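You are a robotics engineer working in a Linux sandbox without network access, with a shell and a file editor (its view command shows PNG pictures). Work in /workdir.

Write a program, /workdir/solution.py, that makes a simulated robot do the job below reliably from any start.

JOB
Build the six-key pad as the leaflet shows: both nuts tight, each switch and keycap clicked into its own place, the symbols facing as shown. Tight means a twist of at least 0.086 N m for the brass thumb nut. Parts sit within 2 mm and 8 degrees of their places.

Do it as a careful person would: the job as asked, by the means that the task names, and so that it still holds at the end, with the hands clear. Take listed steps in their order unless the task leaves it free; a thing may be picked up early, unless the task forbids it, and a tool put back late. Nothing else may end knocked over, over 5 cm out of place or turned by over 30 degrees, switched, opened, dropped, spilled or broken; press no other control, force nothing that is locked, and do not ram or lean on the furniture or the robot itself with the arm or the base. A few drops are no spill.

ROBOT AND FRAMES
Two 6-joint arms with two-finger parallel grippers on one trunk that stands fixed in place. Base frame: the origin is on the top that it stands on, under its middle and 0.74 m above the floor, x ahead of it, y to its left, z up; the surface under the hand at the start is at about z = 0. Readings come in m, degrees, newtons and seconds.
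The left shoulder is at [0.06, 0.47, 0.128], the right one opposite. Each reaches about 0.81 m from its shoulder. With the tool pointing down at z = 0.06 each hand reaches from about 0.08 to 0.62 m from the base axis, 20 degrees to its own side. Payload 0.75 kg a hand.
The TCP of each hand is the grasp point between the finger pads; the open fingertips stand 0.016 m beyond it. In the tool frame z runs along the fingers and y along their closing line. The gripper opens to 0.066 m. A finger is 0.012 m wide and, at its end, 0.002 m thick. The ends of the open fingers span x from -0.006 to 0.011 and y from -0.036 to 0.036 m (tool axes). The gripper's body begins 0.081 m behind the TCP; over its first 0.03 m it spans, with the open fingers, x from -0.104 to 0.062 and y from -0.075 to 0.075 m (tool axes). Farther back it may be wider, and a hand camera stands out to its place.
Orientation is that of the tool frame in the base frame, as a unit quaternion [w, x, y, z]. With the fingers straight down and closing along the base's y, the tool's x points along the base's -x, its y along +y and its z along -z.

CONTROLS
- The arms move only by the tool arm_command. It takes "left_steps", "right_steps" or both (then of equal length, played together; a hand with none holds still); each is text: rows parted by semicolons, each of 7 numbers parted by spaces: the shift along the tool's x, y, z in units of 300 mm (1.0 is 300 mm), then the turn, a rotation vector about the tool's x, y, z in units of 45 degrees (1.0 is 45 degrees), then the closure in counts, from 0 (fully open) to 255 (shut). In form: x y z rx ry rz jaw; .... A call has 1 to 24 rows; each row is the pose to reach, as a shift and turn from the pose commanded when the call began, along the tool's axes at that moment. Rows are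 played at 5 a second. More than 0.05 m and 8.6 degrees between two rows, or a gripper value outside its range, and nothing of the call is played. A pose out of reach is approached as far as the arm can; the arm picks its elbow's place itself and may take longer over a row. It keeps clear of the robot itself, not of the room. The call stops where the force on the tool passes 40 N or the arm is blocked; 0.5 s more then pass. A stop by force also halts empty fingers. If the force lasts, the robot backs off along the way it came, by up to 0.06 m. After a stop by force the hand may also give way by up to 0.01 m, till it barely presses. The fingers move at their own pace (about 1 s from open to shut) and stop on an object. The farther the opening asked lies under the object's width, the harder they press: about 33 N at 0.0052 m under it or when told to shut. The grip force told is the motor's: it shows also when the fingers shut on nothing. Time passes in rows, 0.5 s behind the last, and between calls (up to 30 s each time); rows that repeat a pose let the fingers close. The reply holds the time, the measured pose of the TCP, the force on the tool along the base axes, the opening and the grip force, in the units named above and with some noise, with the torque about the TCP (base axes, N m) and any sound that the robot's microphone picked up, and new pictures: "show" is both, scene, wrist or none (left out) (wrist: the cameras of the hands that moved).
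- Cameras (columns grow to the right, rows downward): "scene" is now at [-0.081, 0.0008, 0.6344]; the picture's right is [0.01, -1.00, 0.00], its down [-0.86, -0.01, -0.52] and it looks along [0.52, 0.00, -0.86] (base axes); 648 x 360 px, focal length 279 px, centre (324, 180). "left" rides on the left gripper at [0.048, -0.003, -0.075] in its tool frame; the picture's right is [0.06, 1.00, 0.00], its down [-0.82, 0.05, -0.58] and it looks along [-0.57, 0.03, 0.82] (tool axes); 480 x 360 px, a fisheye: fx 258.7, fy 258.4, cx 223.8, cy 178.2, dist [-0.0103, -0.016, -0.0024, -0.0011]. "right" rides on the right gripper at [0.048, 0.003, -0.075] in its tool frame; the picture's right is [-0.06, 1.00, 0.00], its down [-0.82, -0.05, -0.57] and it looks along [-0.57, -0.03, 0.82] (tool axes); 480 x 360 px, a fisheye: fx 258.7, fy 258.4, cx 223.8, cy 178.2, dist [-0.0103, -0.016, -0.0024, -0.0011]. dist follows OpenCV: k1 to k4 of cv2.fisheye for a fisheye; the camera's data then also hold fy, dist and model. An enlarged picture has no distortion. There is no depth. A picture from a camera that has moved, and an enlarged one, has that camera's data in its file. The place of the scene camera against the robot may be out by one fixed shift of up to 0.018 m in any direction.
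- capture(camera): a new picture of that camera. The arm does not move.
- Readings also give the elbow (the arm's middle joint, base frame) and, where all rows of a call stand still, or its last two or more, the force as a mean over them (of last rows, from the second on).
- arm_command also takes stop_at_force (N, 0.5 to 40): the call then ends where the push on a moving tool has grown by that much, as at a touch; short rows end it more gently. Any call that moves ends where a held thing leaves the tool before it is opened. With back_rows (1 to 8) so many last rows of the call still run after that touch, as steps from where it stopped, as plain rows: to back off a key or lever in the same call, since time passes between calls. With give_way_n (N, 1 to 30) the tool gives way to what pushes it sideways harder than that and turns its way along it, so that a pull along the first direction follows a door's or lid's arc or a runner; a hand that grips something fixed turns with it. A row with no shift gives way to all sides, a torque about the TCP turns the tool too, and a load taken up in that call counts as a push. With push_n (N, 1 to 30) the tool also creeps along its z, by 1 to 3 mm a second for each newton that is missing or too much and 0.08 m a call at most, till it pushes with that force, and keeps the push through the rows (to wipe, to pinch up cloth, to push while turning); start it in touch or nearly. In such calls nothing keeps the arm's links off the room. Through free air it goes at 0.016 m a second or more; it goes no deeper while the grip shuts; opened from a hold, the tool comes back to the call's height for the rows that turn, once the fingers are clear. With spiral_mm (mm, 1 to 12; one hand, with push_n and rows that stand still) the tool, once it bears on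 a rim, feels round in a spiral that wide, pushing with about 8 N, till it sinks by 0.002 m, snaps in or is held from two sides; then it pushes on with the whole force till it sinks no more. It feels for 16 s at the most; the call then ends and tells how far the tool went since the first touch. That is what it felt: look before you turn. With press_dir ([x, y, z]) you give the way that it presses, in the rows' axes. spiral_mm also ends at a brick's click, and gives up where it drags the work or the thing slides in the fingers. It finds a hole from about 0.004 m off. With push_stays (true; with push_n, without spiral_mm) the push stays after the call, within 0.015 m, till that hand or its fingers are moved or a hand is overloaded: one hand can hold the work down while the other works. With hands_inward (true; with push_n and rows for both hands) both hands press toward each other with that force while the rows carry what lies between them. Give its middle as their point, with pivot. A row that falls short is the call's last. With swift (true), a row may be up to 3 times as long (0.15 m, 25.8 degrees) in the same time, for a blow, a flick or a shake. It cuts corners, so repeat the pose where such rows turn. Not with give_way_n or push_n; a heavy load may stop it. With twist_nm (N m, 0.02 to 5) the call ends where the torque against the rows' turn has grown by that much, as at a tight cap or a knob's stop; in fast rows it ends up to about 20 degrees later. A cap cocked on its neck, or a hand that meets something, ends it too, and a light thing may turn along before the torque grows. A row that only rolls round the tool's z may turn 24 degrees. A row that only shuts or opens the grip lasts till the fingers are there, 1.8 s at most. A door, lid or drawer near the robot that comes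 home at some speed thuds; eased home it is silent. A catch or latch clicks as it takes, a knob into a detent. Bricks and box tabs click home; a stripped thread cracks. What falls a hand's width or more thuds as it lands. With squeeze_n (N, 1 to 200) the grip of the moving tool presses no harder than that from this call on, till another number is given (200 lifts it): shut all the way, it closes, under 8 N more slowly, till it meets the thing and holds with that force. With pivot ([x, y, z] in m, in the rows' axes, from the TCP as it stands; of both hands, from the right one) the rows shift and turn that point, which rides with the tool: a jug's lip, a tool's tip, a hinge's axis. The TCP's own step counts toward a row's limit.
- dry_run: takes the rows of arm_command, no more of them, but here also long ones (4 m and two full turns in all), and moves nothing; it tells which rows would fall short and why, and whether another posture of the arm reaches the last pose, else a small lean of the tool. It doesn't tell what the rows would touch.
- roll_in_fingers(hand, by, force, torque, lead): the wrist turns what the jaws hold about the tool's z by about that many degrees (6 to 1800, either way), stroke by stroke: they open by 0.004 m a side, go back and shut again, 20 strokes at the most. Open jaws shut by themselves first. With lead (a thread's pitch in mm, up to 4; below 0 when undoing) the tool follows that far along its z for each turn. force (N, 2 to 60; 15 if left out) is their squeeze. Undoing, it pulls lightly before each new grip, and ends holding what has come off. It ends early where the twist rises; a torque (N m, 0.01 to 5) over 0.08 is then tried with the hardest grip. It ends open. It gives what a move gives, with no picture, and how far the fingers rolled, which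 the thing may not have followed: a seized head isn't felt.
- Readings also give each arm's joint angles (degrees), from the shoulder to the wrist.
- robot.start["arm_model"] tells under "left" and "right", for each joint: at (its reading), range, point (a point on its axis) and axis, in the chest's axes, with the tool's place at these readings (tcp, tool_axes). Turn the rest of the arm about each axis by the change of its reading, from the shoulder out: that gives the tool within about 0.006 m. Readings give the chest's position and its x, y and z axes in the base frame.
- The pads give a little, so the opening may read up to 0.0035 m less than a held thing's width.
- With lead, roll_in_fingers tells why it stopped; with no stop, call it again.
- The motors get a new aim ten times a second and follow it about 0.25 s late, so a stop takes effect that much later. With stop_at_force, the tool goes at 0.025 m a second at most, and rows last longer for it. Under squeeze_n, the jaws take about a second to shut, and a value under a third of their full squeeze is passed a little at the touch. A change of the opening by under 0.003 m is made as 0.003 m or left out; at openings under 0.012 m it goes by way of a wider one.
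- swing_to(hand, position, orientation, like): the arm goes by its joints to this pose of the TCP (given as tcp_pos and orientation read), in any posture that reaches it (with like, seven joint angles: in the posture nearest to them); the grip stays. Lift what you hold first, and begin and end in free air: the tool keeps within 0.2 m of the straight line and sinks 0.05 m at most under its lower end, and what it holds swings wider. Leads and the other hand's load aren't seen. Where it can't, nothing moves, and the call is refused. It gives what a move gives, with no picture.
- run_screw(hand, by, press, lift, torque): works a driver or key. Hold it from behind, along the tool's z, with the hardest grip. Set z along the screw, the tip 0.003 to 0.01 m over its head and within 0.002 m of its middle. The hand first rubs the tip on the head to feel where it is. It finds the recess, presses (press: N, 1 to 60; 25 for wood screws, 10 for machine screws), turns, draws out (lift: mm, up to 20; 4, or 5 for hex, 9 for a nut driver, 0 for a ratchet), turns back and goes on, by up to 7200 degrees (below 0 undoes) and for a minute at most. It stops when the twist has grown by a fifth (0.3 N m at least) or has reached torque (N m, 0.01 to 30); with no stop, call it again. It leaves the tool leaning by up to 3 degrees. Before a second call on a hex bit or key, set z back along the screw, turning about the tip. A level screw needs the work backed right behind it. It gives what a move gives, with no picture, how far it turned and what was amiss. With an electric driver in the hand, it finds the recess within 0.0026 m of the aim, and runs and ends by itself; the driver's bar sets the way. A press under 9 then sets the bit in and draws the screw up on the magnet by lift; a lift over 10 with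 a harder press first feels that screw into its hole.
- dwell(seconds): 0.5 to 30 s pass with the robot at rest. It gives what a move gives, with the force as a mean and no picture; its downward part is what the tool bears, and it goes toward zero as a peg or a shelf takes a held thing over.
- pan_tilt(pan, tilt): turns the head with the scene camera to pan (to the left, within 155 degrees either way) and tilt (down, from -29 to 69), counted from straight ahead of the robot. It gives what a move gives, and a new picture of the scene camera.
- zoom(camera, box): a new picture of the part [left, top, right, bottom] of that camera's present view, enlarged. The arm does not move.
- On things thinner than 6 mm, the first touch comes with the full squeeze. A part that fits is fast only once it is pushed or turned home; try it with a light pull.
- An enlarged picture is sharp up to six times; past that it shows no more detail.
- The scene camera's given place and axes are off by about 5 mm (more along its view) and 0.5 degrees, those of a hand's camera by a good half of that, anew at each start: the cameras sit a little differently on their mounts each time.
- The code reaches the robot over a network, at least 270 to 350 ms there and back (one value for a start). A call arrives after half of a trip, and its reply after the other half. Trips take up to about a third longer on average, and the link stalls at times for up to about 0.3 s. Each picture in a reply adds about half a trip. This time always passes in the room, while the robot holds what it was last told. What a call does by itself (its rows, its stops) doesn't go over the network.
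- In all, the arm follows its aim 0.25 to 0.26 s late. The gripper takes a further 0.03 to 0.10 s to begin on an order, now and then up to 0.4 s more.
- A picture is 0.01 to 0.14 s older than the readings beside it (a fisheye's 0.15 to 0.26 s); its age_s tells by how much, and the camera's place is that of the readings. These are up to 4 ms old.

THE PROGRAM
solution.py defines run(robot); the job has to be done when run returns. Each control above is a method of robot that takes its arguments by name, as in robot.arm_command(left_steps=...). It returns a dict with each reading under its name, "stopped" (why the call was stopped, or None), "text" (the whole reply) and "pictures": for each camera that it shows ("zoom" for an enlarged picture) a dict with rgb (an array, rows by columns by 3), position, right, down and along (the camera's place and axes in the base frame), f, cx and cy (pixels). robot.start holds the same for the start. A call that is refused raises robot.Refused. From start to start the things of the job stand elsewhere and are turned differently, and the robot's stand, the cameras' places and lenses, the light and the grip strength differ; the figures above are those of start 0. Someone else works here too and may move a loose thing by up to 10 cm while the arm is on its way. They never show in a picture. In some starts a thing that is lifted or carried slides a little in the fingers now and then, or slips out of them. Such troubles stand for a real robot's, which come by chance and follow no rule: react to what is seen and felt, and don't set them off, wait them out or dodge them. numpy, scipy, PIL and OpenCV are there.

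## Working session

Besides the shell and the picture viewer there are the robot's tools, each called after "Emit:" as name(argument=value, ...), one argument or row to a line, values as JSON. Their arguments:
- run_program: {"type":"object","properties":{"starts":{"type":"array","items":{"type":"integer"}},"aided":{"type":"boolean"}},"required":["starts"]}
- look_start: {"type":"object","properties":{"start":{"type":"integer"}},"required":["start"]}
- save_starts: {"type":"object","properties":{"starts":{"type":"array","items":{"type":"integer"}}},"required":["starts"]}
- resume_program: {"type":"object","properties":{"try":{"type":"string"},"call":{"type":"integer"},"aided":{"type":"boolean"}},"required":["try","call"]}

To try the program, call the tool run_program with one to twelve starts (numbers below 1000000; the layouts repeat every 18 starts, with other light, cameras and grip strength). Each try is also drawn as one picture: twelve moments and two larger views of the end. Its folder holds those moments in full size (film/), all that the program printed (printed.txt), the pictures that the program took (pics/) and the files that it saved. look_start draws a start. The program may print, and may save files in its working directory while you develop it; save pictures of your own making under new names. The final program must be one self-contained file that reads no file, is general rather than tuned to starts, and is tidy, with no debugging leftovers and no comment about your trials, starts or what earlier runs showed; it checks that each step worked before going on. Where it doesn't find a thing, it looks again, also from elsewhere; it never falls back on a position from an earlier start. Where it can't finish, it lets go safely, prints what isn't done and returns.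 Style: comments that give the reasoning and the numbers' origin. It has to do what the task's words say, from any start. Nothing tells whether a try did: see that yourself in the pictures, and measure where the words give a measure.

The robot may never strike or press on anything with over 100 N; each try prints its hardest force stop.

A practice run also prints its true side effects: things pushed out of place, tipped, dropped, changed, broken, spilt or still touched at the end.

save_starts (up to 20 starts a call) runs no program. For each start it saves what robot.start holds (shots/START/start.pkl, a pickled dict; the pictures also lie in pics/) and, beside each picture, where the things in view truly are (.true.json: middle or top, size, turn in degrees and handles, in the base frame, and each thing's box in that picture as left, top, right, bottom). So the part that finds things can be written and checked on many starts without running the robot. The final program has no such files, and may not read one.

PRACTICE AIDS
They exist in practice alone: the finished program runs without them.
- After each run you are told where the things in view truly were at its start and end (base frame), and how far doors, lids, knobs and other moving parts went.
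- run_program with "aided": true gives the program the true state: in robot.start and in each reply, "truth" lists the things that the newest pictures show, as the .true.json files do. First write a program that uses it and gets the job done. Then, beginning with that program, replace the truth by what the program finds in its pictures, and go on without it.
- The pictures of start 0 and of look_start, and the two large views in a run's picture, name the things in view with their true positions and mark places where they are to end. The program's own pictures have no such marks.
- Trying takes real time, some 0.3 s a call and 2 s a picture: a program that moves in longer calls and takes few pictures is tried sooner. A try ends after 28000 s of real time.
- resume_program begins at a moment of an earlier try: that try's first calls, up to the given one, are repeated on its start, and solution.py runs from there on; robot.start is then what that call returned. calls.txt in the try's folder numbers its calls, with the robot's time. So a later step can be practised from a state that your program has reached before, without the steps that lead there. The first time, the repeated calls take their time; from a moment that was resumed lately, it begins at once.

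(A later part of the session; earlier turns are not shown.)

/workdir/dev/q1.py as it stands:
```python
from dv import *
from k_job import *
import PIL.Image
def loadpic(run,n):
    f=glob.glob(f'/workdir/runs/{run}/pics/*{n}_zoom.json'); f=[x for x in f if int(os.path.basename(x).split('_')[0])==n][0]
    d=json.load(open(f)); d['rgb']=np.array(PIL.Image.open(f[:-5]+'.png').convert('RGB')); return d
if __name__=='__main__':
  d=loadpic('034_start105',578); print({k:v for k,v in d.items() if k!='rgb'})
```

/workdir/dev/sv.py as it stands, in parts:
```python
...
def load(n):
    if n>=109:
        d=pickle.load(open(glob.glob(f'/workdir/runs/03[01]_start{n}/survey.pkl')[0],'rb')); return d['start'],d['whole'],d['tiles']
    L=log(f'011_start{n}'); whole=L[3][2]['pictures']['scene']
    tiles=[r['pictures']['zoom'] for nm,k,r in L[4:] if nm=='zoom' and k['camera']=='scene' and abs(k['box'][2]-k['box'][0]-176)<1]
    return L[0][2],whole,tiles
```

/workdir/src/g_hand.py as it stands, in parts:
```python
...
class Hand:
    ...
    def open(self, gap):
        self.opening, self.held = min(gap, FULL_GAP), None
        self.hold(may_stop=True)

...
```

```bash
cd /workdir; cat dev/trial.py; cat dev/mock.py; diff dev/src_032/g_hand.py src/g_hand.py
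```

```text
"""dev wrapper: logs every step of src/k_job.py into trace.txt and saves overlays"""
import sys,time,traceback,os,pickle,builtins
sys.path.insert(0,'/workdir/dev')
SRC=os.environ.get('SRC','/workdir/src')
from dv import *
import k_job,j_skills,i_sight,h_plan,g_hand,f_survey
from k_job import *
MODS=[k_job,j_skills,i_sight,h_plan,g_hand,f_survey]
F=None; S={'n':0,'t':0,'pic':0,'depth':0,'truth':{}}
def L(*a):
    F.write('[%4d %6.1f] '%(S['n'],S['t'])+'  '*S['depth']+' '.join(str(x) for x in a)+'\n'); F.flush()
class Spy:
    def __init__(s,robot): s._r=robot; s.start=robot.start; s.Refused=robot.Refused
    def __getattr__(s,name):
        def f(**k):
            try: r=getattr(s._r,name)(**k)
            except s.Refused as e: L('REFUSED',name,e); raise
            S['n']+=1; S['t']=r.get('time',S['t'])
            if 'left_wrist_force' in r: S['last']=r
            t=r.get('truth')
            if t:
                S['now']=t if isinstance(t,list) else t['things']
                for x in S['now']: S['truth'][x['name']]=x
            extra=[l for l in r.get('text','').split('\n') if l and not l.startswith(('time','left_','right_','chest','head ','head_','left joints','right joints'))] if name not in('zoom','capture','pan_tilt') else [l for l in r.get('text','').split('\n') if l.startswith('heard')]
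            if extra: L('*',name,[e.replace('; the commanded pose is now the measured one','') for e in extra])
            return r
        return f
def patch(name,after=None,before=None):
    orig=getattr(k_job,name)
    def f(*a,**k):
        if before: before(*a,**k)
        S['depth']+=1
        try: r=orig(*a,**k)
        finally: S['depth']-=1
        if after: after(r,*a,**k)
        return r
    for m in MODS:
        if hasattr(m,name): setattr(m,name,f)
def method(cls,name,after=None,before=None,indent=1):
    orig=getattr(cls,name)
    def f(*a,**k):
        if before: before(*a,**k)
        S['depth']+=indent
        try: r=orig(*a,**k)
        finally: S['depth']-=indent
        if after: after(r,*a,**k)
        return r
    setattr(cls,name,f)
def overlay(pic,shape,T,screen):
    S['pic']+=1; os.makedirs('ov',exist_ok=True)
    im=pic.rgb if T is None else draw(pic,shape,T,screen=screen,step=6)
    cv2.imwrite('ov/%03d.jpg'%S['pic'],im[...,::-1],[cv2.IMWRITE_JPEG_QUALITY,85]); return S['pic']
def fit_done(r,pic,shape,stages,screen):
    S['fit']='ov%d %s'%(overlay(pic,shape,r.pose if r else stages[0][0][0],screen),'%.2f/%d'%(r.share,r.count) if r else 'NONE')
    if r is None or r.share<.68:
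        L('LOW',S['fit']); pickle.dump((pic,shape,[(g,re) for g,re,_ in stages],screen),open('ov/%03d.pkl'%S['pic'],'wb'))
def frc(h): r=S['last']; return 'F%s Tz%.2f gap%.1f'%(r[h.side+'_wrist_force'],r[h.side+'_wrist_torque'][2],h.gap)
def off(part,pad): seat=pad@part.seat; return '%s aside %.2f h %.2f'%(show(inverse(seat)@part.like(part.pose,seat)),*(x*1e3 for x in part.standing(part.pose,pad)))
def keep(key): return lambda h,*a,**k: S.__setitem__(key,{'T':a[0].pose if a and hasattr(a[0],'shape') else None,'G':h.grasp,'B':h.room.base.pose})
def install():
    patch('best_fit',fit_done)
    patch('sight_loose',lambda r,h,p,re:L('loose',S['fit'],show(inverse(S['a']['T'])@p.pose),'at',p.pose[:3,3]*1e3,'tilt %.0f'%tilt(p.pose)),keep('a'))
    patch('sight_held',lambda r,h,*a:L('held',S['fit'],show(inverse(S['b']['G'])@h.grasp),'gap %.1f'%h.gap),keep('b'))
    patch('sight_pad',lambda r,h,p:L('pad',S['fit'],show(inverse(S['c']['B']@p.seat)@r@p.seat)),keep('c'))
    patch('sight_both',lambda r,h:L('both',off(h.held,r),frc(h)))
    patch('sight_seated',lambda r,h,p:L('seated',p.name,S['fit'],off(p,r)))
    patch('choose_grasp',lambda g,H,p:L('grasp',None if g is None else '%s %s %.1f open %.0f %s'%(g.hand.side,g.purpose,g.cost,g.opening,g.tool[:3,3]*1e3)))
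    patch('choose_spot',lambda T,H,h,rest:L('spot',T[:3,3]*1e3,rest))
    patch('close_on',lambda r,h,*a:L('closed',frc(h)))
    patch('free_roll',lambda r,*a:L('roll range',r))
    patch('stroke',lambda r,h,d,s:L('stroke',round(d),s,r,'spin %.0f'%h.spin,frc(h)))
    patch('click_home',lambda r,h:L('click',r,frc(h)))
    patch('calibrate',lambda r,s:L('cal',len(s),r[-1].round(1),'max',r.max().round(1),[c.chain.offsets for c in {s[-1].camera} if hasattr(c,'chain')]))
    method(Hand,'settle',lambda r,h,g,*a,**k:L('settle',show(inverse(g)@h.pose)))
    method(Hand,'creep',lambda r,h,g,pts,**k:L('creep',(apply(h.pose,pts)-apply(g,pts)).mean(0)*1e3,'yaw %.2f'%show(inverse(g)@h.pose)[5],(h.leads+h.told.slack(h.q)[0])[:,[0,1,2,5]].T.ravel()))
    method(Hand,'press',lambda r,h,g,*a,**k:L('press',a,frc(h),((h.pose[:3,3]-g[:3,3])*1e3)))
    method(Hand,'travel',lambda r,h,g,*a,**k:L('travel',h.side,g[:3,3]*1e3,h.q.round(0)))
    method(Hand,'find_fingers',lambda r,h:L('fingers',h.camera[:3,3]*1e3))
    method(Job,'advance',None,lambda j,p:L('=====',p.name,'cpu %.0f'%time.process_time()))
    method(Job,'survey',lambda r,j,**k:L('survey missing',[t.name for t in [j.room.base,j.room.tray,*j.room.stands,*j.room.parts] if t.pose is None],'base',None if j.room.base.pose is None else show(j.room.base.pose)))
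    method(Job,'free_hands',None,lambda j:L('free hands'))
    method(Job,'hunt',None,lambda j,t:L('hunt',t.name))
    method(Job,'look_over',None,lambda j:L('look over'))
    method(Job,'__init__',lambda r,j,robot:S.__setitem__('job',j))
    def say(*a): L('PRINT',*a); builtins.print('%.0fs'%S['t'],*[str(x)[:150] for x in a])
    k_job.print=say
def main(robot,body=None):
    global F; F=open('trace.txt','w'); install(); t0=time.time(); R=Spy(robot)
    try: (body or k_job.run)(R)
    except Exception: L(traceback.format_exc()); print(traceback.format_exc()[-600:])
    R.capture(camera='scene'); pickle.dump(S.get('now'),open('truth_end.pkl','wb'))
    print('sim %.0f s, real %.0f s, cpu %.0f s, calls %d'%(S['t'],time.time()-t0,time.process_time(),S['n']))
"""kinematic mock: no vision, perfect arm"""
import trial
from trial import *
from sv import load,STARTS
POSES=pickle.load(open('/workdir/dev/poses.pkl','rb'))
class Refused(Exception): pass
class Mock:
    Refused=Refused
    def __init__(s,n):
        s.start=load(n)[0]; s.ch={k:Chain(s.start,k) for k in('left','right')}; s.t=0
        s.q={k:np.array(s.start[k+'_joint angles'])[JOINTS] for k in s.ch}; s.order={k:reading(s.start,k) for k in s.ch}; s.gap={k:66 for k in s.ch}; s.width=15; s.turned=0; s.worst=1
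    def reply(s,text='',stopped=None):
        r={'text':text,'stopped':stopped,'time':s.t,'pictures':{'zoom':s.start['pictures']['left']}}
        for k,c in s.ch.items():
            q=s.q[k]; T=c.tool(q); x,y,z,w=Rotation.from_matrix(T[:3,:3]).as_quat()
            r.update({k+'_tcp_pos':T[:3,3],k+'_orientation':[w,x,y,z],k+'_joint angles':np.insert(q,2,0),k+'_finger_gap':s.gap[k]*MM,k+'_wrist_force':[0,0,0],k+'_wrist_torque':[0,0,0]})
        return r
    def arm_command(s,left_steps=None,right_steps=None,**o):
        k='left' if left_steps else 'right'; rows=np.array([[float(v) for v in r.split()] for r in (left_steps or right_steps).split(';')]); c=s.ch[k]
        assert len(rows)<=24; last=s.order[k]; q=s.q[k]; q0=q
        for r in rows:
            T=s.order[k]@from_vector(r[:6]*((.3,)*3+(45*DEG,)*3))
            assert distance(T,last)<.05 and (angle(T,last)<8.6 or angle(T,last)<24 and abs(T[:3,2]@last[:3,2])>.99999),(distance(T,last),angle(T,last))
            q=c.solve(T,q); assert q is not None; assert (q>c.limits[:,0]).all() and (q<c.limits[:,1]).all(),q; last=T
        s.order[k]=last; sag,fr=c.slack(q); d=q+sag-q0; s.q[k]=q0+d-np.clip(d,-fr,fr); s.t+=len(rows)*.2+.85
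        s.gap[k]=66*(1-rows[-1,6]/255) if rows[-1,6]<255 else s.width
        if 'twist_nm' in o:
            s.turned+=abs(q[5]-q0[5])
            if s.turned>2500: s.q[k]=q0; s.order[k]=c.tool(q0); return s.reply('','torque')
        if 'spiral_mm' in o: s.order[k]=c.tool(s.q[k])
        return s.reply('heard: snap')
    def dwell(s,seconds): s.t+=seconds+.35; return s.reply()
    def zoom(s,**k): s.t+=.5; return s.reply()
    capture=pan_tilt=zoom
    def swing_to(s,hand,position,orientation):
        w,x,y,z=orientation; s.order[hand]=pose(Rotation.from_quat([x,y,z,w]).as_matrix(),position); s.t+=1.5; return s.reply()
def body(R):
    job=Job(R); room=job.room; n=N[0]
    for x,T in zip([room.leaflet,room.tray,*room.stands,room.base,*room.parts],POSES[n]): x.pose=T.copy()
    for p in room.parts[2:4]: p.pose=flat(p.pose)
    for p in room.parts[:2]:
        if p.pose[2,3]>.008 and tilt(p.pose)<3: p.pose[2,3]=.014
    job.park()
    for h in job.hands:
        sg=[]; sight_landmark(h,sg); print(h.side,len(sg),end=' '); h.park()
    job.survey=lambda **k:job.park()
    job.build(); job.park(); print('done',n,end=' ')
N=[0]
def setup():
    def bf(pic,shape,stages,screen): G=stages[0][0]; return Fit(G[len(G)//2],1,100)
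    i_sight.best_fit=k_job.best_fit=bf; trial.overlay=lambda *a:0
    i_sight.read_symbol=lambda pic,p,T,s:T
    i_sight.search_closely=lambda *a:Fit(np.eye(4),1); i_sight.calibrate=lambda s:np.zeros(1); i_sight.Sighting=lambda *a:None; k_job.calibrate=lambda s:np.zeros(1)
    def close(hand,part,grasp,width,o=j_skills.close_on): M[0].width=width-1; o(hand,part,grasp,width)
    k_job.close_on=close
    def ins(hand,seat,o=j_skills.insert): M[0].turned=0; return o(hand,seat)
    k_job.insert=ins
M=[0]
if __name__=='__main__':
    n=int(sys.argv[1]); N[0]=n; os.makedirs('/tmp/mock%d'%n,exist_ok=True); os.chdir('/tmp/mock%d'%n); setup(); M[0]=Mock(n)
    _p=trial.patch
    trial.patch=lambda name,*a,**k:None if name=='calibrate' else _p(name,*a,**k)
    Hand.press=lambda s,goal,*a,**k:s.glide(goal)
    trial.main(M[0],body)
33c33
<         self.heard = ""
---
>         self.heard, self.leads = "", None
54a55
>         # The joints read to 0.04 degrees and the TCP to 0.1 mm, so the latter refines the former.
56,57c57,59
<         finer = self.told.solve(reading(reply, self.side), angles)
<         self.q = angles if finer is None or np.abs(finer - angles).max() > 1 else finer
---
>         T, J = self.told.jacobian(angles)
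>         miss = reply[self.side + "_tcp_pos"] - T[:3, 3]
>         self.q = angles + J[:3].T @ np.linalg.solve(J[:3] @ J[:3].T + (0.1 * MM / 0.04) ** 2 * np.eye(3), miss)
123c125
<         self.order = poses[-1]
---
>         self.order, self.leads = poses[-1], None
229,230c231,232
<     def settle(self, goal, across=0.6 * MM, upright=0.8 * MM, points=((0, 0, 0),), tries=6):
<         """Corrects the pose till the given points of the tool are where they should be.
---
>     def creep(self, goal, points, rows=1):
>         """A move of a few millimetres that brings the given points of the tool to their places.
232c234,235
<         The joints stick and slip by 0.1 to 0.2 degrees, so each try lands anew within about 0.5 mm.
---
>         The wrist's two bending joints only move in jerks of about 1 mm, so they are left stuck. Each
>         other joint is ordered ahead by the lead that it last needed to go that way.
233a237,254
>         T, origins, axes = self.chain.frames(self.q)
>         at, joints = apply(T, points), np.arange(6)
>         J = np.stack([np.cross(axis, at - origin).ravel() for origin, axis in zip(origins, axes)], 1) * DEG
>         step = np.linalg.lstsq(J * (1, 1, 1, 0, 0, 1), (apply(goal, points) - at).ravel(), rcond=None)[0]
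>         moving, way = np.abs(step * J).max(0) > 0.08 * MM, (step > 0).astype(int)
>         (sag, friction), aim, leads = self.told.slack(self.q), self.told.solve(self.order, self.q), self.leads
>         if aim is None:
>             raise Trouble("the arm is at the end of its reach")
>         if leads is None:
>             leads = np.array([np.minimum(aim - self.q, -sag - 0.7 * friction), np.maximum(aim - self.q, 0.7 * friction - sag)])
>         orders = [np.where(moving, self.q + step * min(row / rows, 1) + leads[way, joints], aim) for row in range(1, rows + 3)]
>         self.send(orders)
>         # A joint that is held up by something is not to push ever harder.
>         leads[way[moving], moving] = np.clip(orders[-1] - self.q, -sag - 2.5 * friction, 2.5 * friction - sag)[moving]
>         self.leads, self.moved = leads, False
> 
>     def settle(self, goal, across, upright, points=Piece.marks, tries=8):
>         """Corrects the pose till the given points of the tool are within these distances of their places."""
235,236c256,259
<         for attempt in range(tries + 1):
<             self.rest()
---
>         if distance(self.pose, goal) > 5 * MM or angle(self.pose, goal) > 1.2:
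>             self.glide(shift(z=MM) @ goal, 3 * MM)
>         self.rest()
>         for _ in range(tries):
238,241c261,263
<             good = np.linalg.norm(miss[:, :2], axis=1).max() < across and np.abs(miss[:, 2]).max() < upright
<             if good or attempt == tries:
<                 return good
<             self.glide(goal)
---
>             if np.linalg.norm(miss[:, :2], axis=1).max() < across and abs(miss[:, 2].mean()) < upright:
>                 return
>             self.creep(goal, points)
```

```bash
cd /workdir; ls runs | tail -42 | tr '\n' ' '; cat dev/q2.py; python - <<'E'
import pickle,glob
for f in sorted(glob.glob('runs/03[234]*/truth_end.pkl')):
    t=pickle.load(open(f,'rb'))
    print(f)
    for x in t or []:
        if any(k in x['name'] for k in ('base','board','plate','nut','pcb','case')): print('   ',{k:v for k,v in x.items() if k not in('box','boxes','size')})
E
```

```text
018_start105 019_start105 020_start105 021_start105 022_start105 023_start105 024_start105 025_start105 026_start105 027_start105 028_start105 029_start105 030_start109 030_start110 030_start111 030_start112 030_start113 030_start114 030_start115 030_start116 030_start117 031_start134 032_start105 032_start107 032_start2 033_start105 033_start107 034_start105 034_start107 034_start110 035_start100 035_start101 035_start102 035_start103 035_start104 035_start105 035_start106 035_start107 035_start108 035_start109 035_start110 035_start111 from q1 import *
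import sys
run=sys.argv[1]; B=shift(float(sys.argv[2])*MM,float(sys.argv[3])*MM)@turn('z',float(sys.argv[4])); lo,hi=int(sys.argv[5]),int(sys.argv[6])
room=Room(pickle.load(open('/workdir/shots/0/start.pkl','rb')))
for p in room.parts[:4]: p.mounted=True
pad=room.pad(base=False)
rings=Shape()
for x in KEY_X: rings.loop(ring(4.1,BOARD_THICK+SEAT_Z,x,n=16)).loop(ring(2.16,BOARD_THICK+SEAT_Z,x,n=16))
ims=[]
fs=sorted(glob.glob(f'/workdir/runs/{run}/pics/*_zoom.json'),key=lambda f:int(os.path.basename(f).split('_')[0]))
for f in fs:
    n=int(os.path.basename(f).split('_')[0])
    if not lo<=n<=hi: continue
    d=loadpic(run,n)
    if d['position'][2]>.25 or d['f']>750 or np.linalg.norm(np.array(d['position'][:2])-B[:2,3])>.15: continue
    pic=Picture(d)
    fit=search_closely(pic,pad,[swivel(shift(z=z)@B,y) for y in range(-12,13,2) for z in(-.008,0,.008)],0.014,1*MM,near(.01,4))
    T=fit.pose
    # holes only: the plate's walls hide the rest
    scr=Shape()
    for k,x in enumerate([-60]+list(np.array(KEY_X)+9.5)):
        pass
    r=max((refine(pic,rings,T@shift(dx*MM,dy*MM),partial(near(np.array([3,3,.02])*MM,(.01,.01,.5)),T),(3,2,2)) for dx in (-3,-2,-1,0,1,2,3) for dy in(-1,0,1)),key=lambda f:f.share)
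    print(n,d['f'],'pad %.2f/%d'%(fit.share,fit.count),'rings %.2f/%d'%(r.share,r.count),show(inverse(T)@r.pose),'eye',apply(inverse(T),pic.pose[:3,3])*1e3)
    ims.append(draw(pic,rings,r.pose,draw(pic,pad,T,step=6),col=(0,255,255),step=6))
    if len(ims)>=40: break
grid([ims[i] for i in np.linspace(0,len(ims)-1,6).astype(int)],'m.png',3)
runs/032_start105/truth_end.pkl
    {'name': 'keypad base', 'centre': [0.264, 0.007, 0.016], 'yaw': -90.0, 'tilt': 0, 'foot_top_z': [0.0, 0.031]}
    {'name': 'keypad circuit board', 'centre': [0.273, 0.007, 0.021], 'yaw': -90.0, 'tilt': 0, 'foot_top_z': [0.019, 0.024]}
    {'name': 'switch plate', 'centre': [0.264, 0.006, 0.023], 'yaw': -90.0, 'tilt': 0, 'foot_top_z': [0.021, 0.026]}
    {'name': 'brass thumb nut', 'centre': [0.265, -0.068, 0.033], 'yaw': 105.0, 'tilt': 0, 'foot_top_z': [0.027, 0.039]}
    {'name': 'brass thumb nut', 'centre': [0.264, 0.082, 0.032], 'yaw': -76.0, 'tilt': 0, 'foot_top_z': [0.026, 0.038]}
runs/032_start107/truth_end.pkl
    {'name': 'keypad base', 'centre': [0.32, -0.094, 0.016], 'yaw': -54.0, 'tilt': 0, 'foot_top_z': [0.0, 0.031]}
    {'name': 'keypad circuit board', 'centre': [0.328, -0.088, 0.021], 'yaw': -54.0, 'tilt': 0, 'foot_top_z': [0.019, 0.024]}
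    {'name': 'switch plate', 'centre': [0.32, -0.094, 0.023], 'yaw': -54.0, 'tilt': 0, 'foot_top_z': [0.021, 0.026]}
    {'name': 'brass thumb nut', 'centre': [0.276, -0.034, 0.032], 'yaw': -88.0, 'tilt': 0, 'foot_top_z': [0.026, 0.038]}
    {'name': 'brass thumb nut', 'centre': [0.364, -0.154, 0.032], 'yaw': 129.0, 'tilt': 0, 'foot_top_z': [0.026, 0.038]}
runs/032_start2/truth_end.pkl
    {'name': 'keypad base', 'centre': [0.247, 0.011, 0.016], 'yaw': 89.0, 'tilt': 0, 'foot_top_z': [0.0, 0.031]}
    {'name': 'keypad circuit board', 'centre': [0.37, 0.26, 0.015], 'yaw': -87.0, 'tilt': 7, 'foot_top_z': [0.003, 0.028]}
    {'name': 'switch plate', 'centre': [0.286, -0.201, 0.003], 'yaw': -70.0, 'tilt': 0, 'foot_top_z': [0.0, 0.005]}
    {'name': 'brass thumb nut', 'centre': [0.111, -0.059, 0.006], 'yaw': 51.0, 'tilt': 0, 'foot_top_z': [0.0, 0.012]}
    {'name': 'brass thumb nut', 'centre': [0.437, 0.181, 0.006], 'yaw': -150.0, 'tilt': 0, 'foot_top_z': [0.0, 0.012]}
runs/033_start105/truth_end.pkl
    {'name': 'keypad base', 'centre': [0.265, 0.011, 0.016], 'yaw': -88.0, 'tilt': 0, 'foot_top_z': [0.0, 0.031]}
    {'name': 'keypad circuit board', 'centre': [0.36, 0.226, 0.016], 'yaw': -91.0, 'tilt': 0, 'foot_top_z': [0.014, 0.019]}
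    {'name': 'switch plate', 'centre': [0.348, -0.218, 0.017], 'yaw': -89.0, 'tilt': 0, 'foot_top_z': [0.014, 0.019]}
    {'name': 'brass thumb nut', 'centre': [0.355, -0.023, 0.006], 'yaw': 155.0, 'tilt': 0, 'foot_top_z': [0.0, 0.012]}
runs/033_start107/truth_end.pkl
    {'name': 'keypad base', 'centre': [0.294, -0.076, 0.016], 'yaw': -83.0, 'tilt': 0, 'foot_top_z': [0.0, 0.031]}
    {'name': 'keypad circuit board', 'centre': [0.367, 0.155, 0.016], 'yaw': -90.0, 'tilt': 0, 'foot_top_z': [0.014, 0.019]}
    {'name': 'switch plate', 'centre': [0.376, -0.325, 0.017], 'yaw': -96.0, 'tilt': 0, 'foot_top_z': [0.014, 0.019]}
    {'name': 'brass thumb nut', 'centre': [0.209, -0.096, 0.006], 'yaw': 59.0, 'tilt': 0, 'foot_top_z': [0.0, 0.012]}
    {'name': 'brass thumb nut', 'centre': [0.152, -0.271, 0.006], 'yaw': 170.0, 'tilt': 0, 'foot_top_z': [0.0, 0.012]}
runs/034_start105/truth_end.pkl
    {'name': 'keypad base', 'centre': [0.257, 0.007, 0.016], 'yaw': -95.0, 'tilt': 0, 'foot_top_z': [0.0, 0.031]}
    {'name': 'keypad circuit board', 'centre': [0.266, 0.007, 0.021], 'yaw': -95.0, 'tilt': 0, 'foot_top_z': [0.019, 0.024]}
    {'name': 'switch plate', 'centre': [0.257, 0.006, 0.023], 'yaw': -95.0, 'tilt': 0, 'foot_top_z': [0.021, 0.026]}
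    {'name': 'brass thumb nut', 'centre': [0.25, -0.068, 0.032], 'yaw': 163.0, 'tilt': 0, 'foot_top_z': [0.026, 0.038]}
    {'name': 'brass thumb nut', 'centre': [0.264, 0.082, 0.032], 'yaw': -126.0, 'tilt': 0, 'foot_top_z': [0.026, 0.038]}
runs/034_start107/truth_end.pkl
    {'name': 'keypad base', 'centre': [0.292, -0.048, 0.016], 'yaw': -81.0, 'tilt': 0, 'foot_top_z': [0.0, 0.031]}
    {'name': 'keypad circuit board', 'centre': [0.301, -0.047, 0.021], 'yaw': -81.0, 'tilt': 0, 'foot_top_z': [0.019, 0.024]}
    {'name': 'switch plate', 'centre': [0.292, -0.048, 0.023], 'yaw': -81.0, 'tilt': 0, 'foot_top_z': [0.021, 0.026]}
    {'name': 'brass thumb nut', 'centre': [0.303, -0.122, 0.032], 'yaw': -180.0, 'tilt': 0, 'foot_top_z': [0.026, 0.038]}
    {'name': 'brass thumb nut', 'centre': [0.28, 0.026, 0.032], 'yaw': -39.0, 'tilt': 0, 'foot_top_z': [0.026, 0.038]}
runs/034_start110/truth_end.pkl
    {'name': 'keypad base', 'centre': [0.247, 0.011, 0.016], 'yaw': 89.0, 'tilt': 0, 'foot_top_z': [0.0, 0.031]}
    {'name': 'keypad circuit board', 'centre': [0.238, 0.012, 0.021], 'yaw': 89.0, 'tilt': 0, 'foot_top_z': [0.019, 0.024]}
    {'name': 'switch plate', 'centre': [0.247, 0.012, 0.023], 'yaw': -91.0, 'tilt': 0, 'foot_top_z': [0.021, 0.026]}
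    {'name': 'brass thumb nut', 'centre': [0.111, -0.059, 0.006], 'yaw': 51.0, 'tilt': 0, 'foot_top_z': [0.0, 0.012]}
    {'name': 'brass thumb nut', 'centre': [0.437, 0.181, 0.006], 'yaw': -150.0, 'tilt': 0, 'foot_top_z': [0.0, 0.012]}
```

```bash
cd /workdir; for r in 032_start105 032_start107 034_start105 034_start107; do echo == $r; grep -n "=====\|click\|PRINT\|heard" runs/$r/trace.txt | cut -c1-200 | head -60; done
```

```text
== 032_start105
38:[  80  138.5] ===== circuit board cpu 26
60:[ 129  220.1] ===== switch plate cpu 30
83:[ 183  298.7] ===== left thumb nut cpu 36
148:[ 335  572.9] PRINT The left thumb nut: it has come off its stud.
152:[ 349  587.1] ===== left thumb nut cpu 64
174:[ 383  645.0] ===== right thumb nut cpu 71
182:[ 405  687.1] PRINT The right thumb nut: the fingers do not get round it.
186:[ 418  694.9] ===== right thumb nut cpu 81
198:[ 444  746.8] PRINT The right thumb nut: the fingers do not get round it.
202:[ 457  754.6] ===== right thumb nut cpu 93
231:[ 516  857.9] PRINT The right thumb nut: it has come off its stud.
235:[ 531  878.0] ===== right thumb nut cpu 111
256:[ 578  962.6] PRINT The right thumb nut: it has come off its stud.
260:[ 593  982.5] ===== right thumb nut cpu 126
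281:[ 646 1075.5] PRINT The right thumb nut: it has come off its stud.
285:[ 661 1095.2] ===== right thumb nut cpu 143
293:[ 682 1138.2] PRINT The right thumb nut: the fingers do not get round it.
297:[ 695 1145.2] ===== right thumb nut cpu 154
312:[ 720 1196.0] PRINT The right thumb nut: it has come off its stud.
316:[ 735 1215.4] PRINT Giving up: the right thumb nut cannot be fitted.
318:[ 735 1215.4] PRINT Not fitted: right thumb nut, red switch, yellow switch, blue switch, brown switch, green switch, purple switch, white keycap, teal keycap, grey keycap, orange keycap, black key
== 032_start107
33:[  72  115.1] ===== circuit board cpu 23
55:[ 119  196.6] ===== switch plate cpu 31
85:[ 181  285.4] ===== left thumb nut cpu 38
139:[ 310  461.1] PRINT The left thumb nut: it does not go in.
144:[ 327  482.5] ===== left thumb nut cpu 62
182:[ 436  660.8] PRINT The left thumb nut: the pad is not where it was last seen.
186:[ 450  674.2] ===== left thumb nut cpu 81
220:[ 518  804.6] ===== right thumb nut cpu 92
284:[ 626  961.1] PRINT The right thumb nut: it does not go in.
289:[ 643  982.4] ===== right thumb nut cpu 117
307:[ 667 1029.5] PRINT The right thumb nut: the pad is not where it was last seen.
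315:[ 691 1062.1] ===== right thumb nut cpu 132
381:[ 820 1315.8] PRINT The right thumb nut: it has come off its stud.
385:[ 835 1334.7] ===== right thumb nut cpu 156
400:[ 854 1373.7] PRINT The right thumb nut: the pad is not where it was last seen.
407:[ 871 1397.7] ===== right thumb nut cpu 173
415:[ 888 1433.4] PRINT The right thumb nut: it is not where it was last seen.
419:[ 901 1440.7] ===== right thumb nut cpu 184
429:[ 921 1479.8] PRINT The right thumb nut: neither hand can get at it.
433:[ 934 1488.3] ===== right thumb nut cpu 198
444:[ 954 1528.3] PRINT The right thumb nut: neither hand can get at it.
448:[ 967 1536.9] PRINT Giving up: the right thumb nut cannot be fitted.
450:[ 967 1536.9] PRINT Not fitted: right thumb nut, red switch, yellow switch, blue switch, brown switch, green switch, purple switch, white keycap, teal keycap, grey keycap, orange keycap, black key
== 034_start105
38:[  80  140.4] ===== circuit board cpu 29
75:[ 124  220.6] ===== switch plate cpu 35
116:[ 172  294.1] ===== left thumb nut cpu 40
235:[ 347  599.7] ===== right thumb nut cpu 54
354:[ 522  911.6] ===== red switch cpu 68
377:[ 554  975.5] ===== red switch cpu 71
428:[ 608 1072.2]   click False F[-1.0, -1.0, 25.3] Tz0.02 gap13.3
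431:[ 614 1077.5] PRINT The red switch: it is not home.
435:[ 628 1087.1] ===== red switch cpu 79
507:[ 708 1250.1] PRINT The red switch: it does not show between the fingers.
516:[ 730 1274.7] ===== red switch cpu 92
609:[ 830 1498.0] PRINT The red switch: it does not go in.
614:[ 845 1509.5] ===== red switch cpu 104
735:[ 973 1769.9] PRINT The red switch: it does not go in.
740:[ 988 1781.2] ===== red switch cpu 118
820:[1075 1980.6] PRINT The red switch: it does not go in.
830:[1098 2006.9] ===== red switch cpu 132
899:[1174 2168.2]   click False F[-2.2, 1.2, 34.2] Tz0.09 gap13.3
902:[1180 2173.4] PRINT The red switch: it is not home.
906:[1194 2183.2] ===== red switch cpu 141
1007:[1305 2417.5] PRINT The red switch: it does not go in.
1018:[1330 2446.6] PRINT Giving up: the red switch cannot be fitted.
1020:[1330 2446.6] PRINT Not fitted: red switch, yellow switch, blue switch, brown switch, green switch, purple switch, white keycap, teal keycap, grey keycap, orange keycap, black keycap, pink keycap
== 034_start107
34:[  73  114.4] ===== circuit board cpu 26
74:[ 120  200.2] ===== switch plate cpu 36
126:[ 178  285.6] ===== left thumb nut cpu 42
238:[ 340  573.1] ===== right thumb nut cpu 54
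316:[ 467  804.9] PRINT The right thumb nut: the pad is not where it was last seen.
320:[ 482  822.3] ===== right thumb nut cpu 68
327:[ 488  847.1] PRINT The right thumb nut: it is not where it was last seen.
331:[ 501  856.8] ===== right thumb nut cpu 78
342:[ 510  887.8] PRINT The right thumb nut: a straight move leaves the arm's reach.
346:[ 523  897.5] ===== right thumb nut cpu 92
354:[ 530  926.7] PRINT The right thumb nut: neither hand can get at it.
358:[ 544  939.4] ===== right thumb nut cpu 103
363:[ 547  957.1] PRINT The right thumb nut: neither hand can get at it.
367:[ 560  966.0] ===== right thumb nut cpu 112
375:[ 567  995.5] PRINT The right thumb nut: neither hand can get at it.
379:[ 581 1008.6] ===== right thumb nut cpu 124
387:[ 587 1033.6] PRINT The right thumb nut: it is not where it was last seen.
391:[ 600 1043.3] PRINT Giving up: the right thumb nut cannot be fitted.
393:[ 600 1043.3] PRINT Not fitted: right thumb nut, red switch, yellow switch, blue switch, brown switch, green switch, purple switch, white keycap, teal keycap, grey keycap, orange keycap, black key
```

```bash
cd /workdir; sed -n 116,235p runs/034_start105/trace.txt | grep -v creep | cut -c1-220
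```

```text
[ 172  294.1] ===== left thumb nut cpu 40
[ 172  294.1]   grasp left seat 3.0 open 30 [-2.94  1.7   4.  ]
[ 173  302.7]   travel right [ 300.   -451.39  190.  ] [  6. -21. 116.  -3.  85.   8.]
[ 174  307.6]   travel left [356.24 -18.67  33.99] [59. 53. 39.  0. 88. -9.]
[ 176  308.9]   loose ov23 0.87/215 [ 0.3   1.07  0.21  0.26 -0.14  0.23] at [358.47 -21.08   0.19] tilt 0
[ 176  308.9]   grasp left seat 3.0 open 30 [-2.94  1.7   4.  ]
[ 179  314.3]   loose ov24 0.90/296 [ 0.21  0.08  0.05 -0.14 -0.08  0.5 ] at [358.68 -21.14   0.25] tilt 0
[ 189  329.4]   settle [-0.19 -0.43  0.7   0.2   0.24 -0.22]
[ 190  330.7]   closed F[-6.2, 9.9, 0.1] Tz0.00 gap16.8
[ 193  333.7]   held ov25 0.95/246 [-0.16  0.16  0.48 -0.08 -0.3   0.46] gap 16.8
[ 193  333.7]   roll range (-165, 165, np.float64(-1.3449892122548874))
[ 195  343.1]   travel left [265.38  83.95  46.54] [ 62.  20.  94.   0.  65. 165.]
[ 197  344.4]     held ov26 0.93/248 [-0.04  0.02  0.04 -0.04  0.25 -0.18] gap 16.8
[ 198  344.4]     pad ov27 0.99/427 [-0.12 -0.94  0.26 -0.01  0.02 -0.21]
[ 198  344.4]   both [ 0.98  2.25 20.67  0.33 -0.44 -0.22] aside 2.48 h 20.74 F[1.1, -0.9, 1.3] Tz0.02 gap16.8
[ 201  348.9]     held ov28 0.93/246 [-0.03  0.02  0.09 -0.02  0.07 -0.4 ] gap 16.8
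[ 202  348.9]     pad ov29 1.00/446 [ 0.06 -0.04  0.22 -0.01  0.02 -0.09]
[ 202  348.9]   both [ 0.08  0.92  9.23  0.1  -0.07  0.44] aside 0.96 h 9.24 F[0.8, -1.2, 1.6] Tz0.04 gap16.8
[ 203  352.1]   settle [-0.07 -0.25  0.37 -0.02 -0.3   0.16]
[ 205  355.7]   press (3, 6, 6) F[0.3, -1.2, 10.9] Tz-0.01 gap16.0 [-0.22 -0.18 -1.17]
[ 207  357.0]     held ov30 0.97/225 [ 0.15 -0.13  1.26 -0.18  0.7   0.15] gap 15.8
[ 208  357.0]     pad ov31 1.00/434 [ 0.15 -0.37 -0.17  0.    0.    0.09]
[ 208  357.0]   both [-0.18  0.14  4.29  0.47 -0.13  0.44] aside 0.28 h 4.34 F[0.7, -1.9, 11.3] Tz0.00 gap15.8
[ 208  357.0]   roll range (-165, 165, np.float64(-165.30001033942642))
[ 209  360.2]     press (6, 12, 12) F[-0.8, 0.8, 11.5] Tz0.00 gap15.8 [ 0.01 -0.   -0.12]
[ 213  368.4]   stroke 330 15 False spin 165 F[0.7, -2.7, 8.8] Tz-0.03 gap15.8
[ 219  376.7]     pad ov32 0.99/434 [-0.05 -0.08 -0.23  0.   -0.02  0.08]
[ 220  376.7]   seated left thumb nut ov33 0.79/268 [-0.12  0.18  3.51  0.64  0.08  0.43] aside 0.27 h 3.58
[ 226  387.4]   settle [ 0.54 -0.25 -0.59 -0.23  0.17 -0.  ]
[ 227  388.6]   closed F[-1.3, 1.5, 0.4] Tz0.03 gap16.8
[ 228  390.0]     press (6, 12, 12) F[1.6, -4.3, 11.5] Tz-0.02 gap16.8 [-0.04 -0.04 -0.16]
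[ 231  397.4]   stroke 330 15 False spin 165 F[-0.5, 0.2, 6.9] Tz0.01 gap15.8
[ 237  405.9]     pad ov34 1.00/447 [-0.06 -0.17 -0.32  0.   -0.02  0.01]
[ 238  405.9]   seated left thumb nut ov35 0.80/267 [-0.17  0.17  2.83  0.67 -0.06 -0.03] aside 0.24 h 2.89
[ 246  419.3]   settle [ 1.28  0.5  -0.92 -0.27 -0.1  -0.16]
[ 247  420.6]   closed F[0.1, -2.6, 0.3] Tz-0.01 gap16.2
[ 248  422.1]     press (6, 12, 12) F[-0.8, -0.5, 9.2] Tz-0.05 gap16.0 [-0.1  -0.16 -0.51]
[ 252  430.5]   stroke 330 15 False spin 165 F[1.2, -1.1, 5.4] Tz0.01 gap15.8
[ 258  439.0]     pad ov36 1.00/433 [-0.36 -0.1  -0.31  0.   -0.02 -0.01]
[ 259  439.0]   seated left thumb nut ov37 0.82/266 [-0.27  0.08  2.14  0.67 -0.05  0.32] aside 0.32 h 2.20
[ 262  444.9]   settle [ 0.46  0.04 -0.06 -0.17  0.01  0.1 ]
[ 263  446.2]   closed F[-2.9, 6.0, 2.5] Tz-0.02 gap16.8
[ 264  447.7]     press (6, 12, 12) F[-1.6, 1.2, 11.0] Tz-0.07 gap16.8 [-0.15 -0.02 -0.09]
[ 268  456.0]   stroke 330 15 False spin 165 F[1.9, -1.9, 6.7] Tz-0.02 gap15.8
[ 274  464.6]     pad ov38 1.00/431 [-0.1   0.3  -0.26  0.   -0.02  0.08]
[ 275  464.6]   seated left thumb nut ov39 0.82/263 [-0.17 -0.02  1.52  0.24 -0.28  0.49] aside 0.22 h 1.56
[ 276  467.7]   settle [ 0.32 -0.24  0.76 -0.07 -0.33  0.03]
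[ 277  468.9]   closed F[2.7, -4.5, -0.2] Tz0.01 gap16.8
[ 278  470.4]     press (6, 12, 12) F[-0.5, 0.0, 10.6] Tz-0.02 gap16.8 [-0.11 -0.17 -0.11]
[ 282  487.6]   stroke 330 5 False spin 165 F[1.6, -1.3, 11.6] Tz0.00 gap15.8
[ 288  496.1]     pad ov40 1.00/421 [ 0.02 -0.13 -0.32  0.   -0.02 -0.06]
[ 289  496.1]   seated left thumb nut ov41 0.84/262 [-0.07 -0.01  1.12  0.12 -0.34  0.21] aside 0.09 h 1.16
[ 292  502.3]   settle [-0.31  0.42 -0.42 -0.11 -0.15 -0.04]
[ 293  503.6]   closed F[-3.5, 5.7, 0.8] Tz-0.03 gap16.8
[ 294  505.0]     press (6, 12, 12) F[0.4, 0.0, 10.5] Tz-0.04 gap16.8 [-0.14  0.07 -0.07]
[ 298  522.0]   stroke 330 5 False spin 165 F[0.1, 1.7, 9.2] Tz-0.01 gap15.8
[ 304  530.5]     pad ov42 1.00/434 [-0.05 -0.34 -0.44  0.01 -0.02  0.1 ]
[ 305  530.5]   seated left thumb nut ov43 0.82/259 [-0.01  0.01  0.51  0.13 -0.39  0.35] aside 0.06 h 0.55
[ 306  533.6]   settle [-0.28 -0.07  0.71 -0.13 -0.28 -0.05]
[ 307  534.9]   closed F[0.7, -4.0, -0.3] Tz0.04 gap16.8
[ 308  536.3]     press (6, 12, 12) F[0.1, -1.0, 12.4] Tz0.02 gap16.8 [-0.06  0.03 -0.1 ]
[ 312  554.1]   stroke 330 5 False spin 164 F[1.0, -3.3, 7.8] Tz0.10 gap15.8
[ 318  562.5]     pad ov44 1.00/423 [ 0.07  0.18 -0.24  0.   -0.02 -0.01]
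[ 319  562.5]   seated left thumb nut ov45 0.80/261 [ 0.12  0.03  0.13  0.01 -0.61  0.21] aside 0.15 h 0.19
[ 321  567.0]   settle [-0.1   0.12  0.93 -0.31 -0.25 -0.02]
[ 322  568.2]   closed F[3.9, -6.6, 0.1] Tz-0.01 gap16.7
[ 323  569.7]     press (6, 12, 12) F[-0.9, -0.3, 10.9] Tz-0.05 gap16.7 [-0.07 -0.15 -0.11]
[ 324  571.9]     * arm_command ['stopped in row 5 (left hand): the torque grew by the amount asked']
[ 324  571.9]   stroke 330 5 True spin -144 F[-0.9, 0.9, 0.1] Tz-0.11 gap15.8
[ 330  577.8]     pad ov46 1.00/420 [-0.04 -0.25 -0.39  0.01 -0.02 -0.1 ]
[ 331  577.8]   seated left thumb nut ov47 0.86/260 [-0.07  0.05 -0.13  0.58 -0.21  0.47] aside 0.15 h -0.06
[ 338  589.6]   settle [-0.16  0.55 -0.34 -0.33  0.09  0.12]
[ 339  590.8]   closed F[-2.7, 4.2, 1.0] Tz-0.02 gap16.8
[ 340  592.3]     press (6, 12, 12) F[1.5, -2.0, 11.4] Tz-0.02 gap16.8 [ 0.13 -0.11 -0.32]
[ 341  594.4]     * arm_command ['stopped in row 7 (left hand): the torque grew by the amount asked']
[ 341  594.4]   stroke 330 5 True spin -142 F[1.1, -0.4, -1.8] Tz-0.14 gap15.8
[ 346  599.7]     pad ov48 1.00/450 [-0.4   0.08  0.03  0.   -0.01  0.25]
[ 347  599.7]   seated left thumb nut ov49 0.81/255 [ 0.19  0.02 -0.21  0.44 -0.09  0.2 ] aside 0.21 h -0.17
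[ 347  599.7] ===== right thumb nut cpu 54
```

```bash
cd /workdir; sed -n 305,393p runs/034_start107/trace.txt | grep -v creep | cut -c1-200; grep -h " loose " runs/03[24]*/trace.txt | awk '{print $5,$6}' | tr '\n' ' ' | cut -c1-2500; sed -n 60,100p dev/src_032/j_skills.py
```

```text
[ 451  771.7]     pad ov71 1.00/252 [ 0.13 -0.12 -0.08 -0.02 -0.01 -0.07]
[ 452  771.7]   seated right thumb nut ov72 0.77/259 [-0.2   0.06  0.21  0.68 -0.6   0.25] aside 0.23 h 0.32
[ 455  777.5]   settle [-0.02  0.33 -0.36 -0.17  0.46 -0.08]
[ 456  778.7]   closed F[0.3, 1.5, -0.7] Tz0.00 gap16.8
[ 457  780.1]     press (6, 12, 12) F[1.3, 2.8, 12.3] Tz0.04 gap16.8 [ 0.2  -0.03 -0.32]
[ 460  795.8]     * arm_command ['stopped in row 16 (right hand): the torque grew by the amount asked']
[ 460  795.8]   stroke 330 5 True spin 126 F[0.5, 1.7, -0.4] Tz-0.08 gap15.0
[ 467  804.9]       LOW ov73 NONE
[ 467  804.9] PRINT The right thumb nut: the pad is not where it was last seen.
[ 467  804.9] free hands
[ 472  822.3]   travel right [ 300.  -451.2  190. ] [  3. -21. 115.   3.  85.   3.]
[ 482  822.3] survey missing [] base [290.52 -72.14   0.02  -0.01   0.01 -81.52]
[ 482  822.3] ===== right thumb nut cpu 68
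[ 482  822.3]   grasp None
[ 483  838.0]   travel left [252.06 100.69  43.33] [ 63.   9. 112.  -0.  42.   1.]
[ 485  839.3]   loose ov74 0.71/135 [-0.67 19.31 -5.8  43.09  3.08  0.29] at [288.93  45.69  -5.8 ] tilt 43
[ 485  839.3]   grasp left move 1.0 open 30 [-0.   -1.37  6.04]
[ 486  845.8]   travel left [290.96  40.73  27.64] [ 61.  32.  78.   3.  70. -24.]
[ 488  847.1]     LOW ov75 NONE
[ 488  847.1] PRINT The right thumb nut: it is not where it was last seen.
[ 488  847.1] free hands
[ 491  856.8]   travel left [300.  451.2 190. ] [  4. -21. 116.  -0.  85.   4.]
[ 501  856.8] survey missing [] base [289.83 -67.47   0.05  -0.01   0.02 -81.52]
[ 501  856.8] ===== right thumb nut cpu 78
[ 501  856.8]   grasp None
[ 502  873.7]   travel left [253.58 100.82  55.32] [ 62.   8. 111.  -0.  44.   1.]
[ 504  875.0]   loose ov76 0.73/128 [  0.82  16.59  21.77 132.51 -20.17   0.11] at [292.02  43.32  -9.77] tilt 46
[ 504  875.0]   grasp left move 1.1 open 30 [0.26 1.68 6.44]
[ 505  880.7]   travel left [291.96  43.75  22.83] [ 60.  25.  92.   6.  51. -25.]
[ 507  882.0]     LOW ov77 0.62/175
[ 507  882.0]   loose ov77 0.62/175 [  1.6   -4.61  -0.72 -12.36   1.71  -0.33] at [289.27  46.48  -7.18] tilt 58
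[ 507  882.0]   grasp left move 0.8 open 30 [0.25 1.69 6.45]
[ 510  887.8]     LOW ov78 0.64/218
[ 510  887.8]   loose ov78 0.64/218 [  0.29 -13.85  23.57 170.51 -22.48  -0.04] at [288.87  33.35  16.8 ] tilt 114
[ 510  887.8] PRINT The right thumb nut: a straight move leaves the arm's reach.
[ 510  887.8] free hands
[ 513  897.5]   travel left [300.  451.2 190. ] [  4. -21. 116.  -0.  85.   5.]
[ 523  897.5] survey missing [] base [289.86 -67.66   0.08  -0.02   0.02 -81.53]
[ 523  897.5] ===== right thumb nut cpu 92
[ 523  897.5]   grasp None
[ 524  913.6]   travel left [252.1  100.54  43.32] [ 63.   9. 112.  -0.  42.   1.]
[ 526  915.0]   loose ov79 0.70/135 [-1.69 19.05 -5.89 42.81  5.58 -0.45] at [289.    45.34  -5.89] tilt 43
[ 526  915.0]   grasp left move 1.1 open 30 [-0.   -1.36  6.04]
[ 528  925.4]   travel left [292.27  40.37  27.46] [ 59.  32.  77.   5.  72. 151.]
[ 530  926.7]   loose ov80 0.77/133 [-12.25  -3.71   8.93 -10.27  91.06   0.34] at [277.56  36.04  -0.78] tilt 92
[ 530  926.7]   grasp None
[ 530  926.7] PRINT The right thumb nut: neither hand can get at it.
[ 530  926.7] free hands
[ 534  939.4]   travel left [300.  451.2 190. ] [  4. -21. 116.  -1.  85.   5.]
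[ 544  939.4] survey missing [] base [289.85 -67.68   0.11  -0.03   0.03 -81.53]
[ 544  939.4] ===== right thumb nut cpu 103
[ 544  939.4]   grasp None
[ 545  955.8]   travel left [252.08 100.54  43.32] [ 63.   9. 112.  -0.  42.   1.]
[ 547  957.1]   loose ov81 0.71/13 [-14.09 -19.37   9.01 -40.54  80.35  -0.37] at [276.41   7.28   9.01] tilt 90
[ 547  957.1]   grasp None
[ 547  957.1] PRINT The right thumb nut: neither hand can get at it.
[ 547  957.1] free hands
[ 550  966.0]   travel left [300.  451.2 190. ] [  5. -21. 116.  -0.  85.   5.]
[ 560  966.0] survey missing [] base [289.83 -67.69   0.13  -0.04   0.04 -81.53]
[ 560  966.0] ===== right thumb nut cpu 112
[ 560  966.0]   grasp None
[ 561  982.0]   travel left [252.1  100.54  43.32] [ 63.   9. 112.  -0.  42.   1.]
[ 563  983.4]   loose ov82 0.72/136 [-2.44 18.76 -6.29 42.94  6.54 -0.19] at [288.68  45.1   -6.29] tilt 43
[ 563  983.4]   grasp left move 1.8 open 30 [-0.   -1.37  6.04]
[ 565  994.2]   travel left [292.34  40.08  27.  ] [ 59.  32.  77.   5.  73. 149.]
[ 567  995.5]   loose ov83 0.78/135 [-11.75  -3.6    8.6  -12.03  90.89   0.13] at [277.65  36.25  -1.26] tilt 92
[ 567  995.5]   grasp None
[ 567  995.5] PRINT The right thumb nut: neither hand can get at it.
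[ 567  995.5] free hands
[ 571 1008.6]   travel left [300.  451.2 190. ] [  4. -21. 116.  -0.  85.   5.]
[ 581 1008.6] survey missing [] base [289.82 -67.71   0.16  -0.05   0.05 -81.54]
[ 581 1008.6] ===== right thumb nut cpu 124
[ 581 1008.6]   grasp None
[ 582 1024.0]   travel left [252.15 100.49  43.32] [ 63.   9. 113.  -0.  42.   1.]
[ 584 1025.3]     LOW ov84 0.67/120
[ 584 1025.3]   loose ov84 0.67/120 [  -2.79    9.22    5.56 -135.91  -19.41    0.07] at [288.25  35.49   5.56] tilt 137
[ 584 1025.3]   grasp left move 1.0 open 30 [-0.19  1.34  8.97]
[ 585 1032.3]   travel left [287.53  40.52  28.05] [ 62.  31.  79.  -0.  69. -19.]
[ 587 1033.6]     LOW ov85 NONE
[ 587 1033.6] PRINT The right thumb nut: it is not where it was last seen.
[ 587 1033.6] free hands
[ 590 1043.3]   travel left [300.  451.2 190. ] [  4. -21. 115.  -1.  85.   5.]
[ 600 1043.3] survey missing [] base [289.82 -67.73   0.19  -0.06   0.05 -81.54]
[ 600 1043.3] PRINT Giving up: the right thumb nut cannot be fitted.
[ 600 1043.3] free hands
[ 600 1043.3] PRINT Not fitted: right thumb nut, red switch, yellow switch, blue switch, brown switch, green switch, purple switch, white keycap, teal keycap, grey keycap, orange keycap, black keycap,
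ov1 0.94/322 ov2 0.93/348 ov12 1.00/366 ov13 1.00/401 ov23 0.87/215 ov24 0.87/293 ov46 0.85/218 ov48 0.87/294 ov53 0.88/219 ov54 0.87/268 ov55 0.87/218 ov56 0.88/217 ov57 0.89/218 ov58 0.88/278 ov59 0.87/219 ov60 0.88/272 ov70 0.85/219 ov72 0.84/268 ov77 0.84/219 ov79 0.88/271 ov84 0.84/219 ov86 0.89/270 ov87 0.85/219 ov89 0.89/270 ov1 0.98/334 ov2 0.95/361 ov12 1.00/377 ov13 0.99/428 ov27 0.83/217 ov28 0.81/282 ov52 0.83/217 ov54 0.82/283 ov64 0.81/221 ov66 0.80/278 ov75 0.82/217 ov76 0.77/279 ov100 0.84/218 ov101 0.84/214 ov103 0.82/285 ov108 0.82/216 ov109 0.82/286 ov131 0.82/219 ov133 0.82/293 ov138 0.74/115 ov139 0.54/128 ov1 0.95/322 ov2 0.94/347 ov12 1.00/366 ov13 1.00/404 ov23 0.87/215 ov24 0.90/296 ov50 0.89/219 ov51 0.89/278 ov75 0.95/266 ov76 0.90/321 ov79 0.87/409 ov80 0.80/499 ov90 0.81/412 ov92 0.79/502 ov110 0.87/408 ov111 0.89/494 ov135 0.83/406 ov137 0.81/501 ov161 0.87/411 ov163 0.80/503 0.87/408 [ 0.84/501 [ 0.83/409 [-0.13 0.82/500 [-0.09 ov1 0.96/332 ov2 0.94/361 ov12 1.00/381 ov13 0.99/436 ov27 0.73/214 ov28 0.79/285 ov52 0.84/217 ov53 0.81/290 ov74 0.71/135 ov76 0.73/128 ov77 0.62/175 ov78 0.64/218 ov79 0.70/135 ov80 0.77/133 ov81 0.71/13 ov82 0.72/136 ov83 0.78/135 ov84 0.67/120 ov1 0.98/357 ov2 0.97/407 ov13 1.00/381 ov14 1.00/434 ov20 0.80/355 ov21 0.78/361 ov22 0.77/372 ov23 0.77/363 ov24 0.78/360 
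        raise Trouble("there is no room to turn it")
    return widest[0], widest[-1], q[5] * sense


def insert(hand, seat):
    """Brings the held part over a seat (in the pad's frame), and lowers it till it has gone in."""
    part, pad = hand.held, hand.room.base.pose

    def over(height):
        return shift(z=height) @ pad @ seat @ inverse(hand.grasp)

    if isinstance(part, Nut):       # the first stroke is to be a whole one
        first, _, spin = free_roll(hand, part, over(0))
        seat = seat @ turn("z", spin - first)
    hand.travel(over(part.entry + 0.012))
    pad = sight_both(hand)
    for _ in range(5):
        hand.glide(over(part.entry + 3 * MM), 5 * MM)
        pad = sight_both(hand)
        hand.settle(over(part.entry + 1.5 * MM), 0.5 * MM, MM, apply(hand.grasp, part.marks), tries=8)
        hand.glide(over(part.landing), 1.5 * MM)
        if isinstance(part, Switch):
            # Its hole leaves 0.15 mm a side, which is finer than the arm: it feels its way in.
            hand.hold(2, may_stop=True, push_n=18, spiral_mm=2)
        elif isinstance(part, Piece):
            hand.press(over(part.landing), 3, 6, 6)
        pad = sight_both(hand)
        if clicked(hand) or part.sits(part.pose, pad, part.caught):
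            return pad
    raise Trouble("it does not go in")


def clicked(hand):
    return "snap" in hand.heard or "click" in hand.heard


def lower_board(hand, pad):
    board = hand.held
    height = release_height(board, inverse(hand.grasp), hand.gap) + 0.5 * MM
    hand.glide(shift(z=height - board.standing(board.pose, pad)[1]) @ hand.pose, 2 * MM)
```

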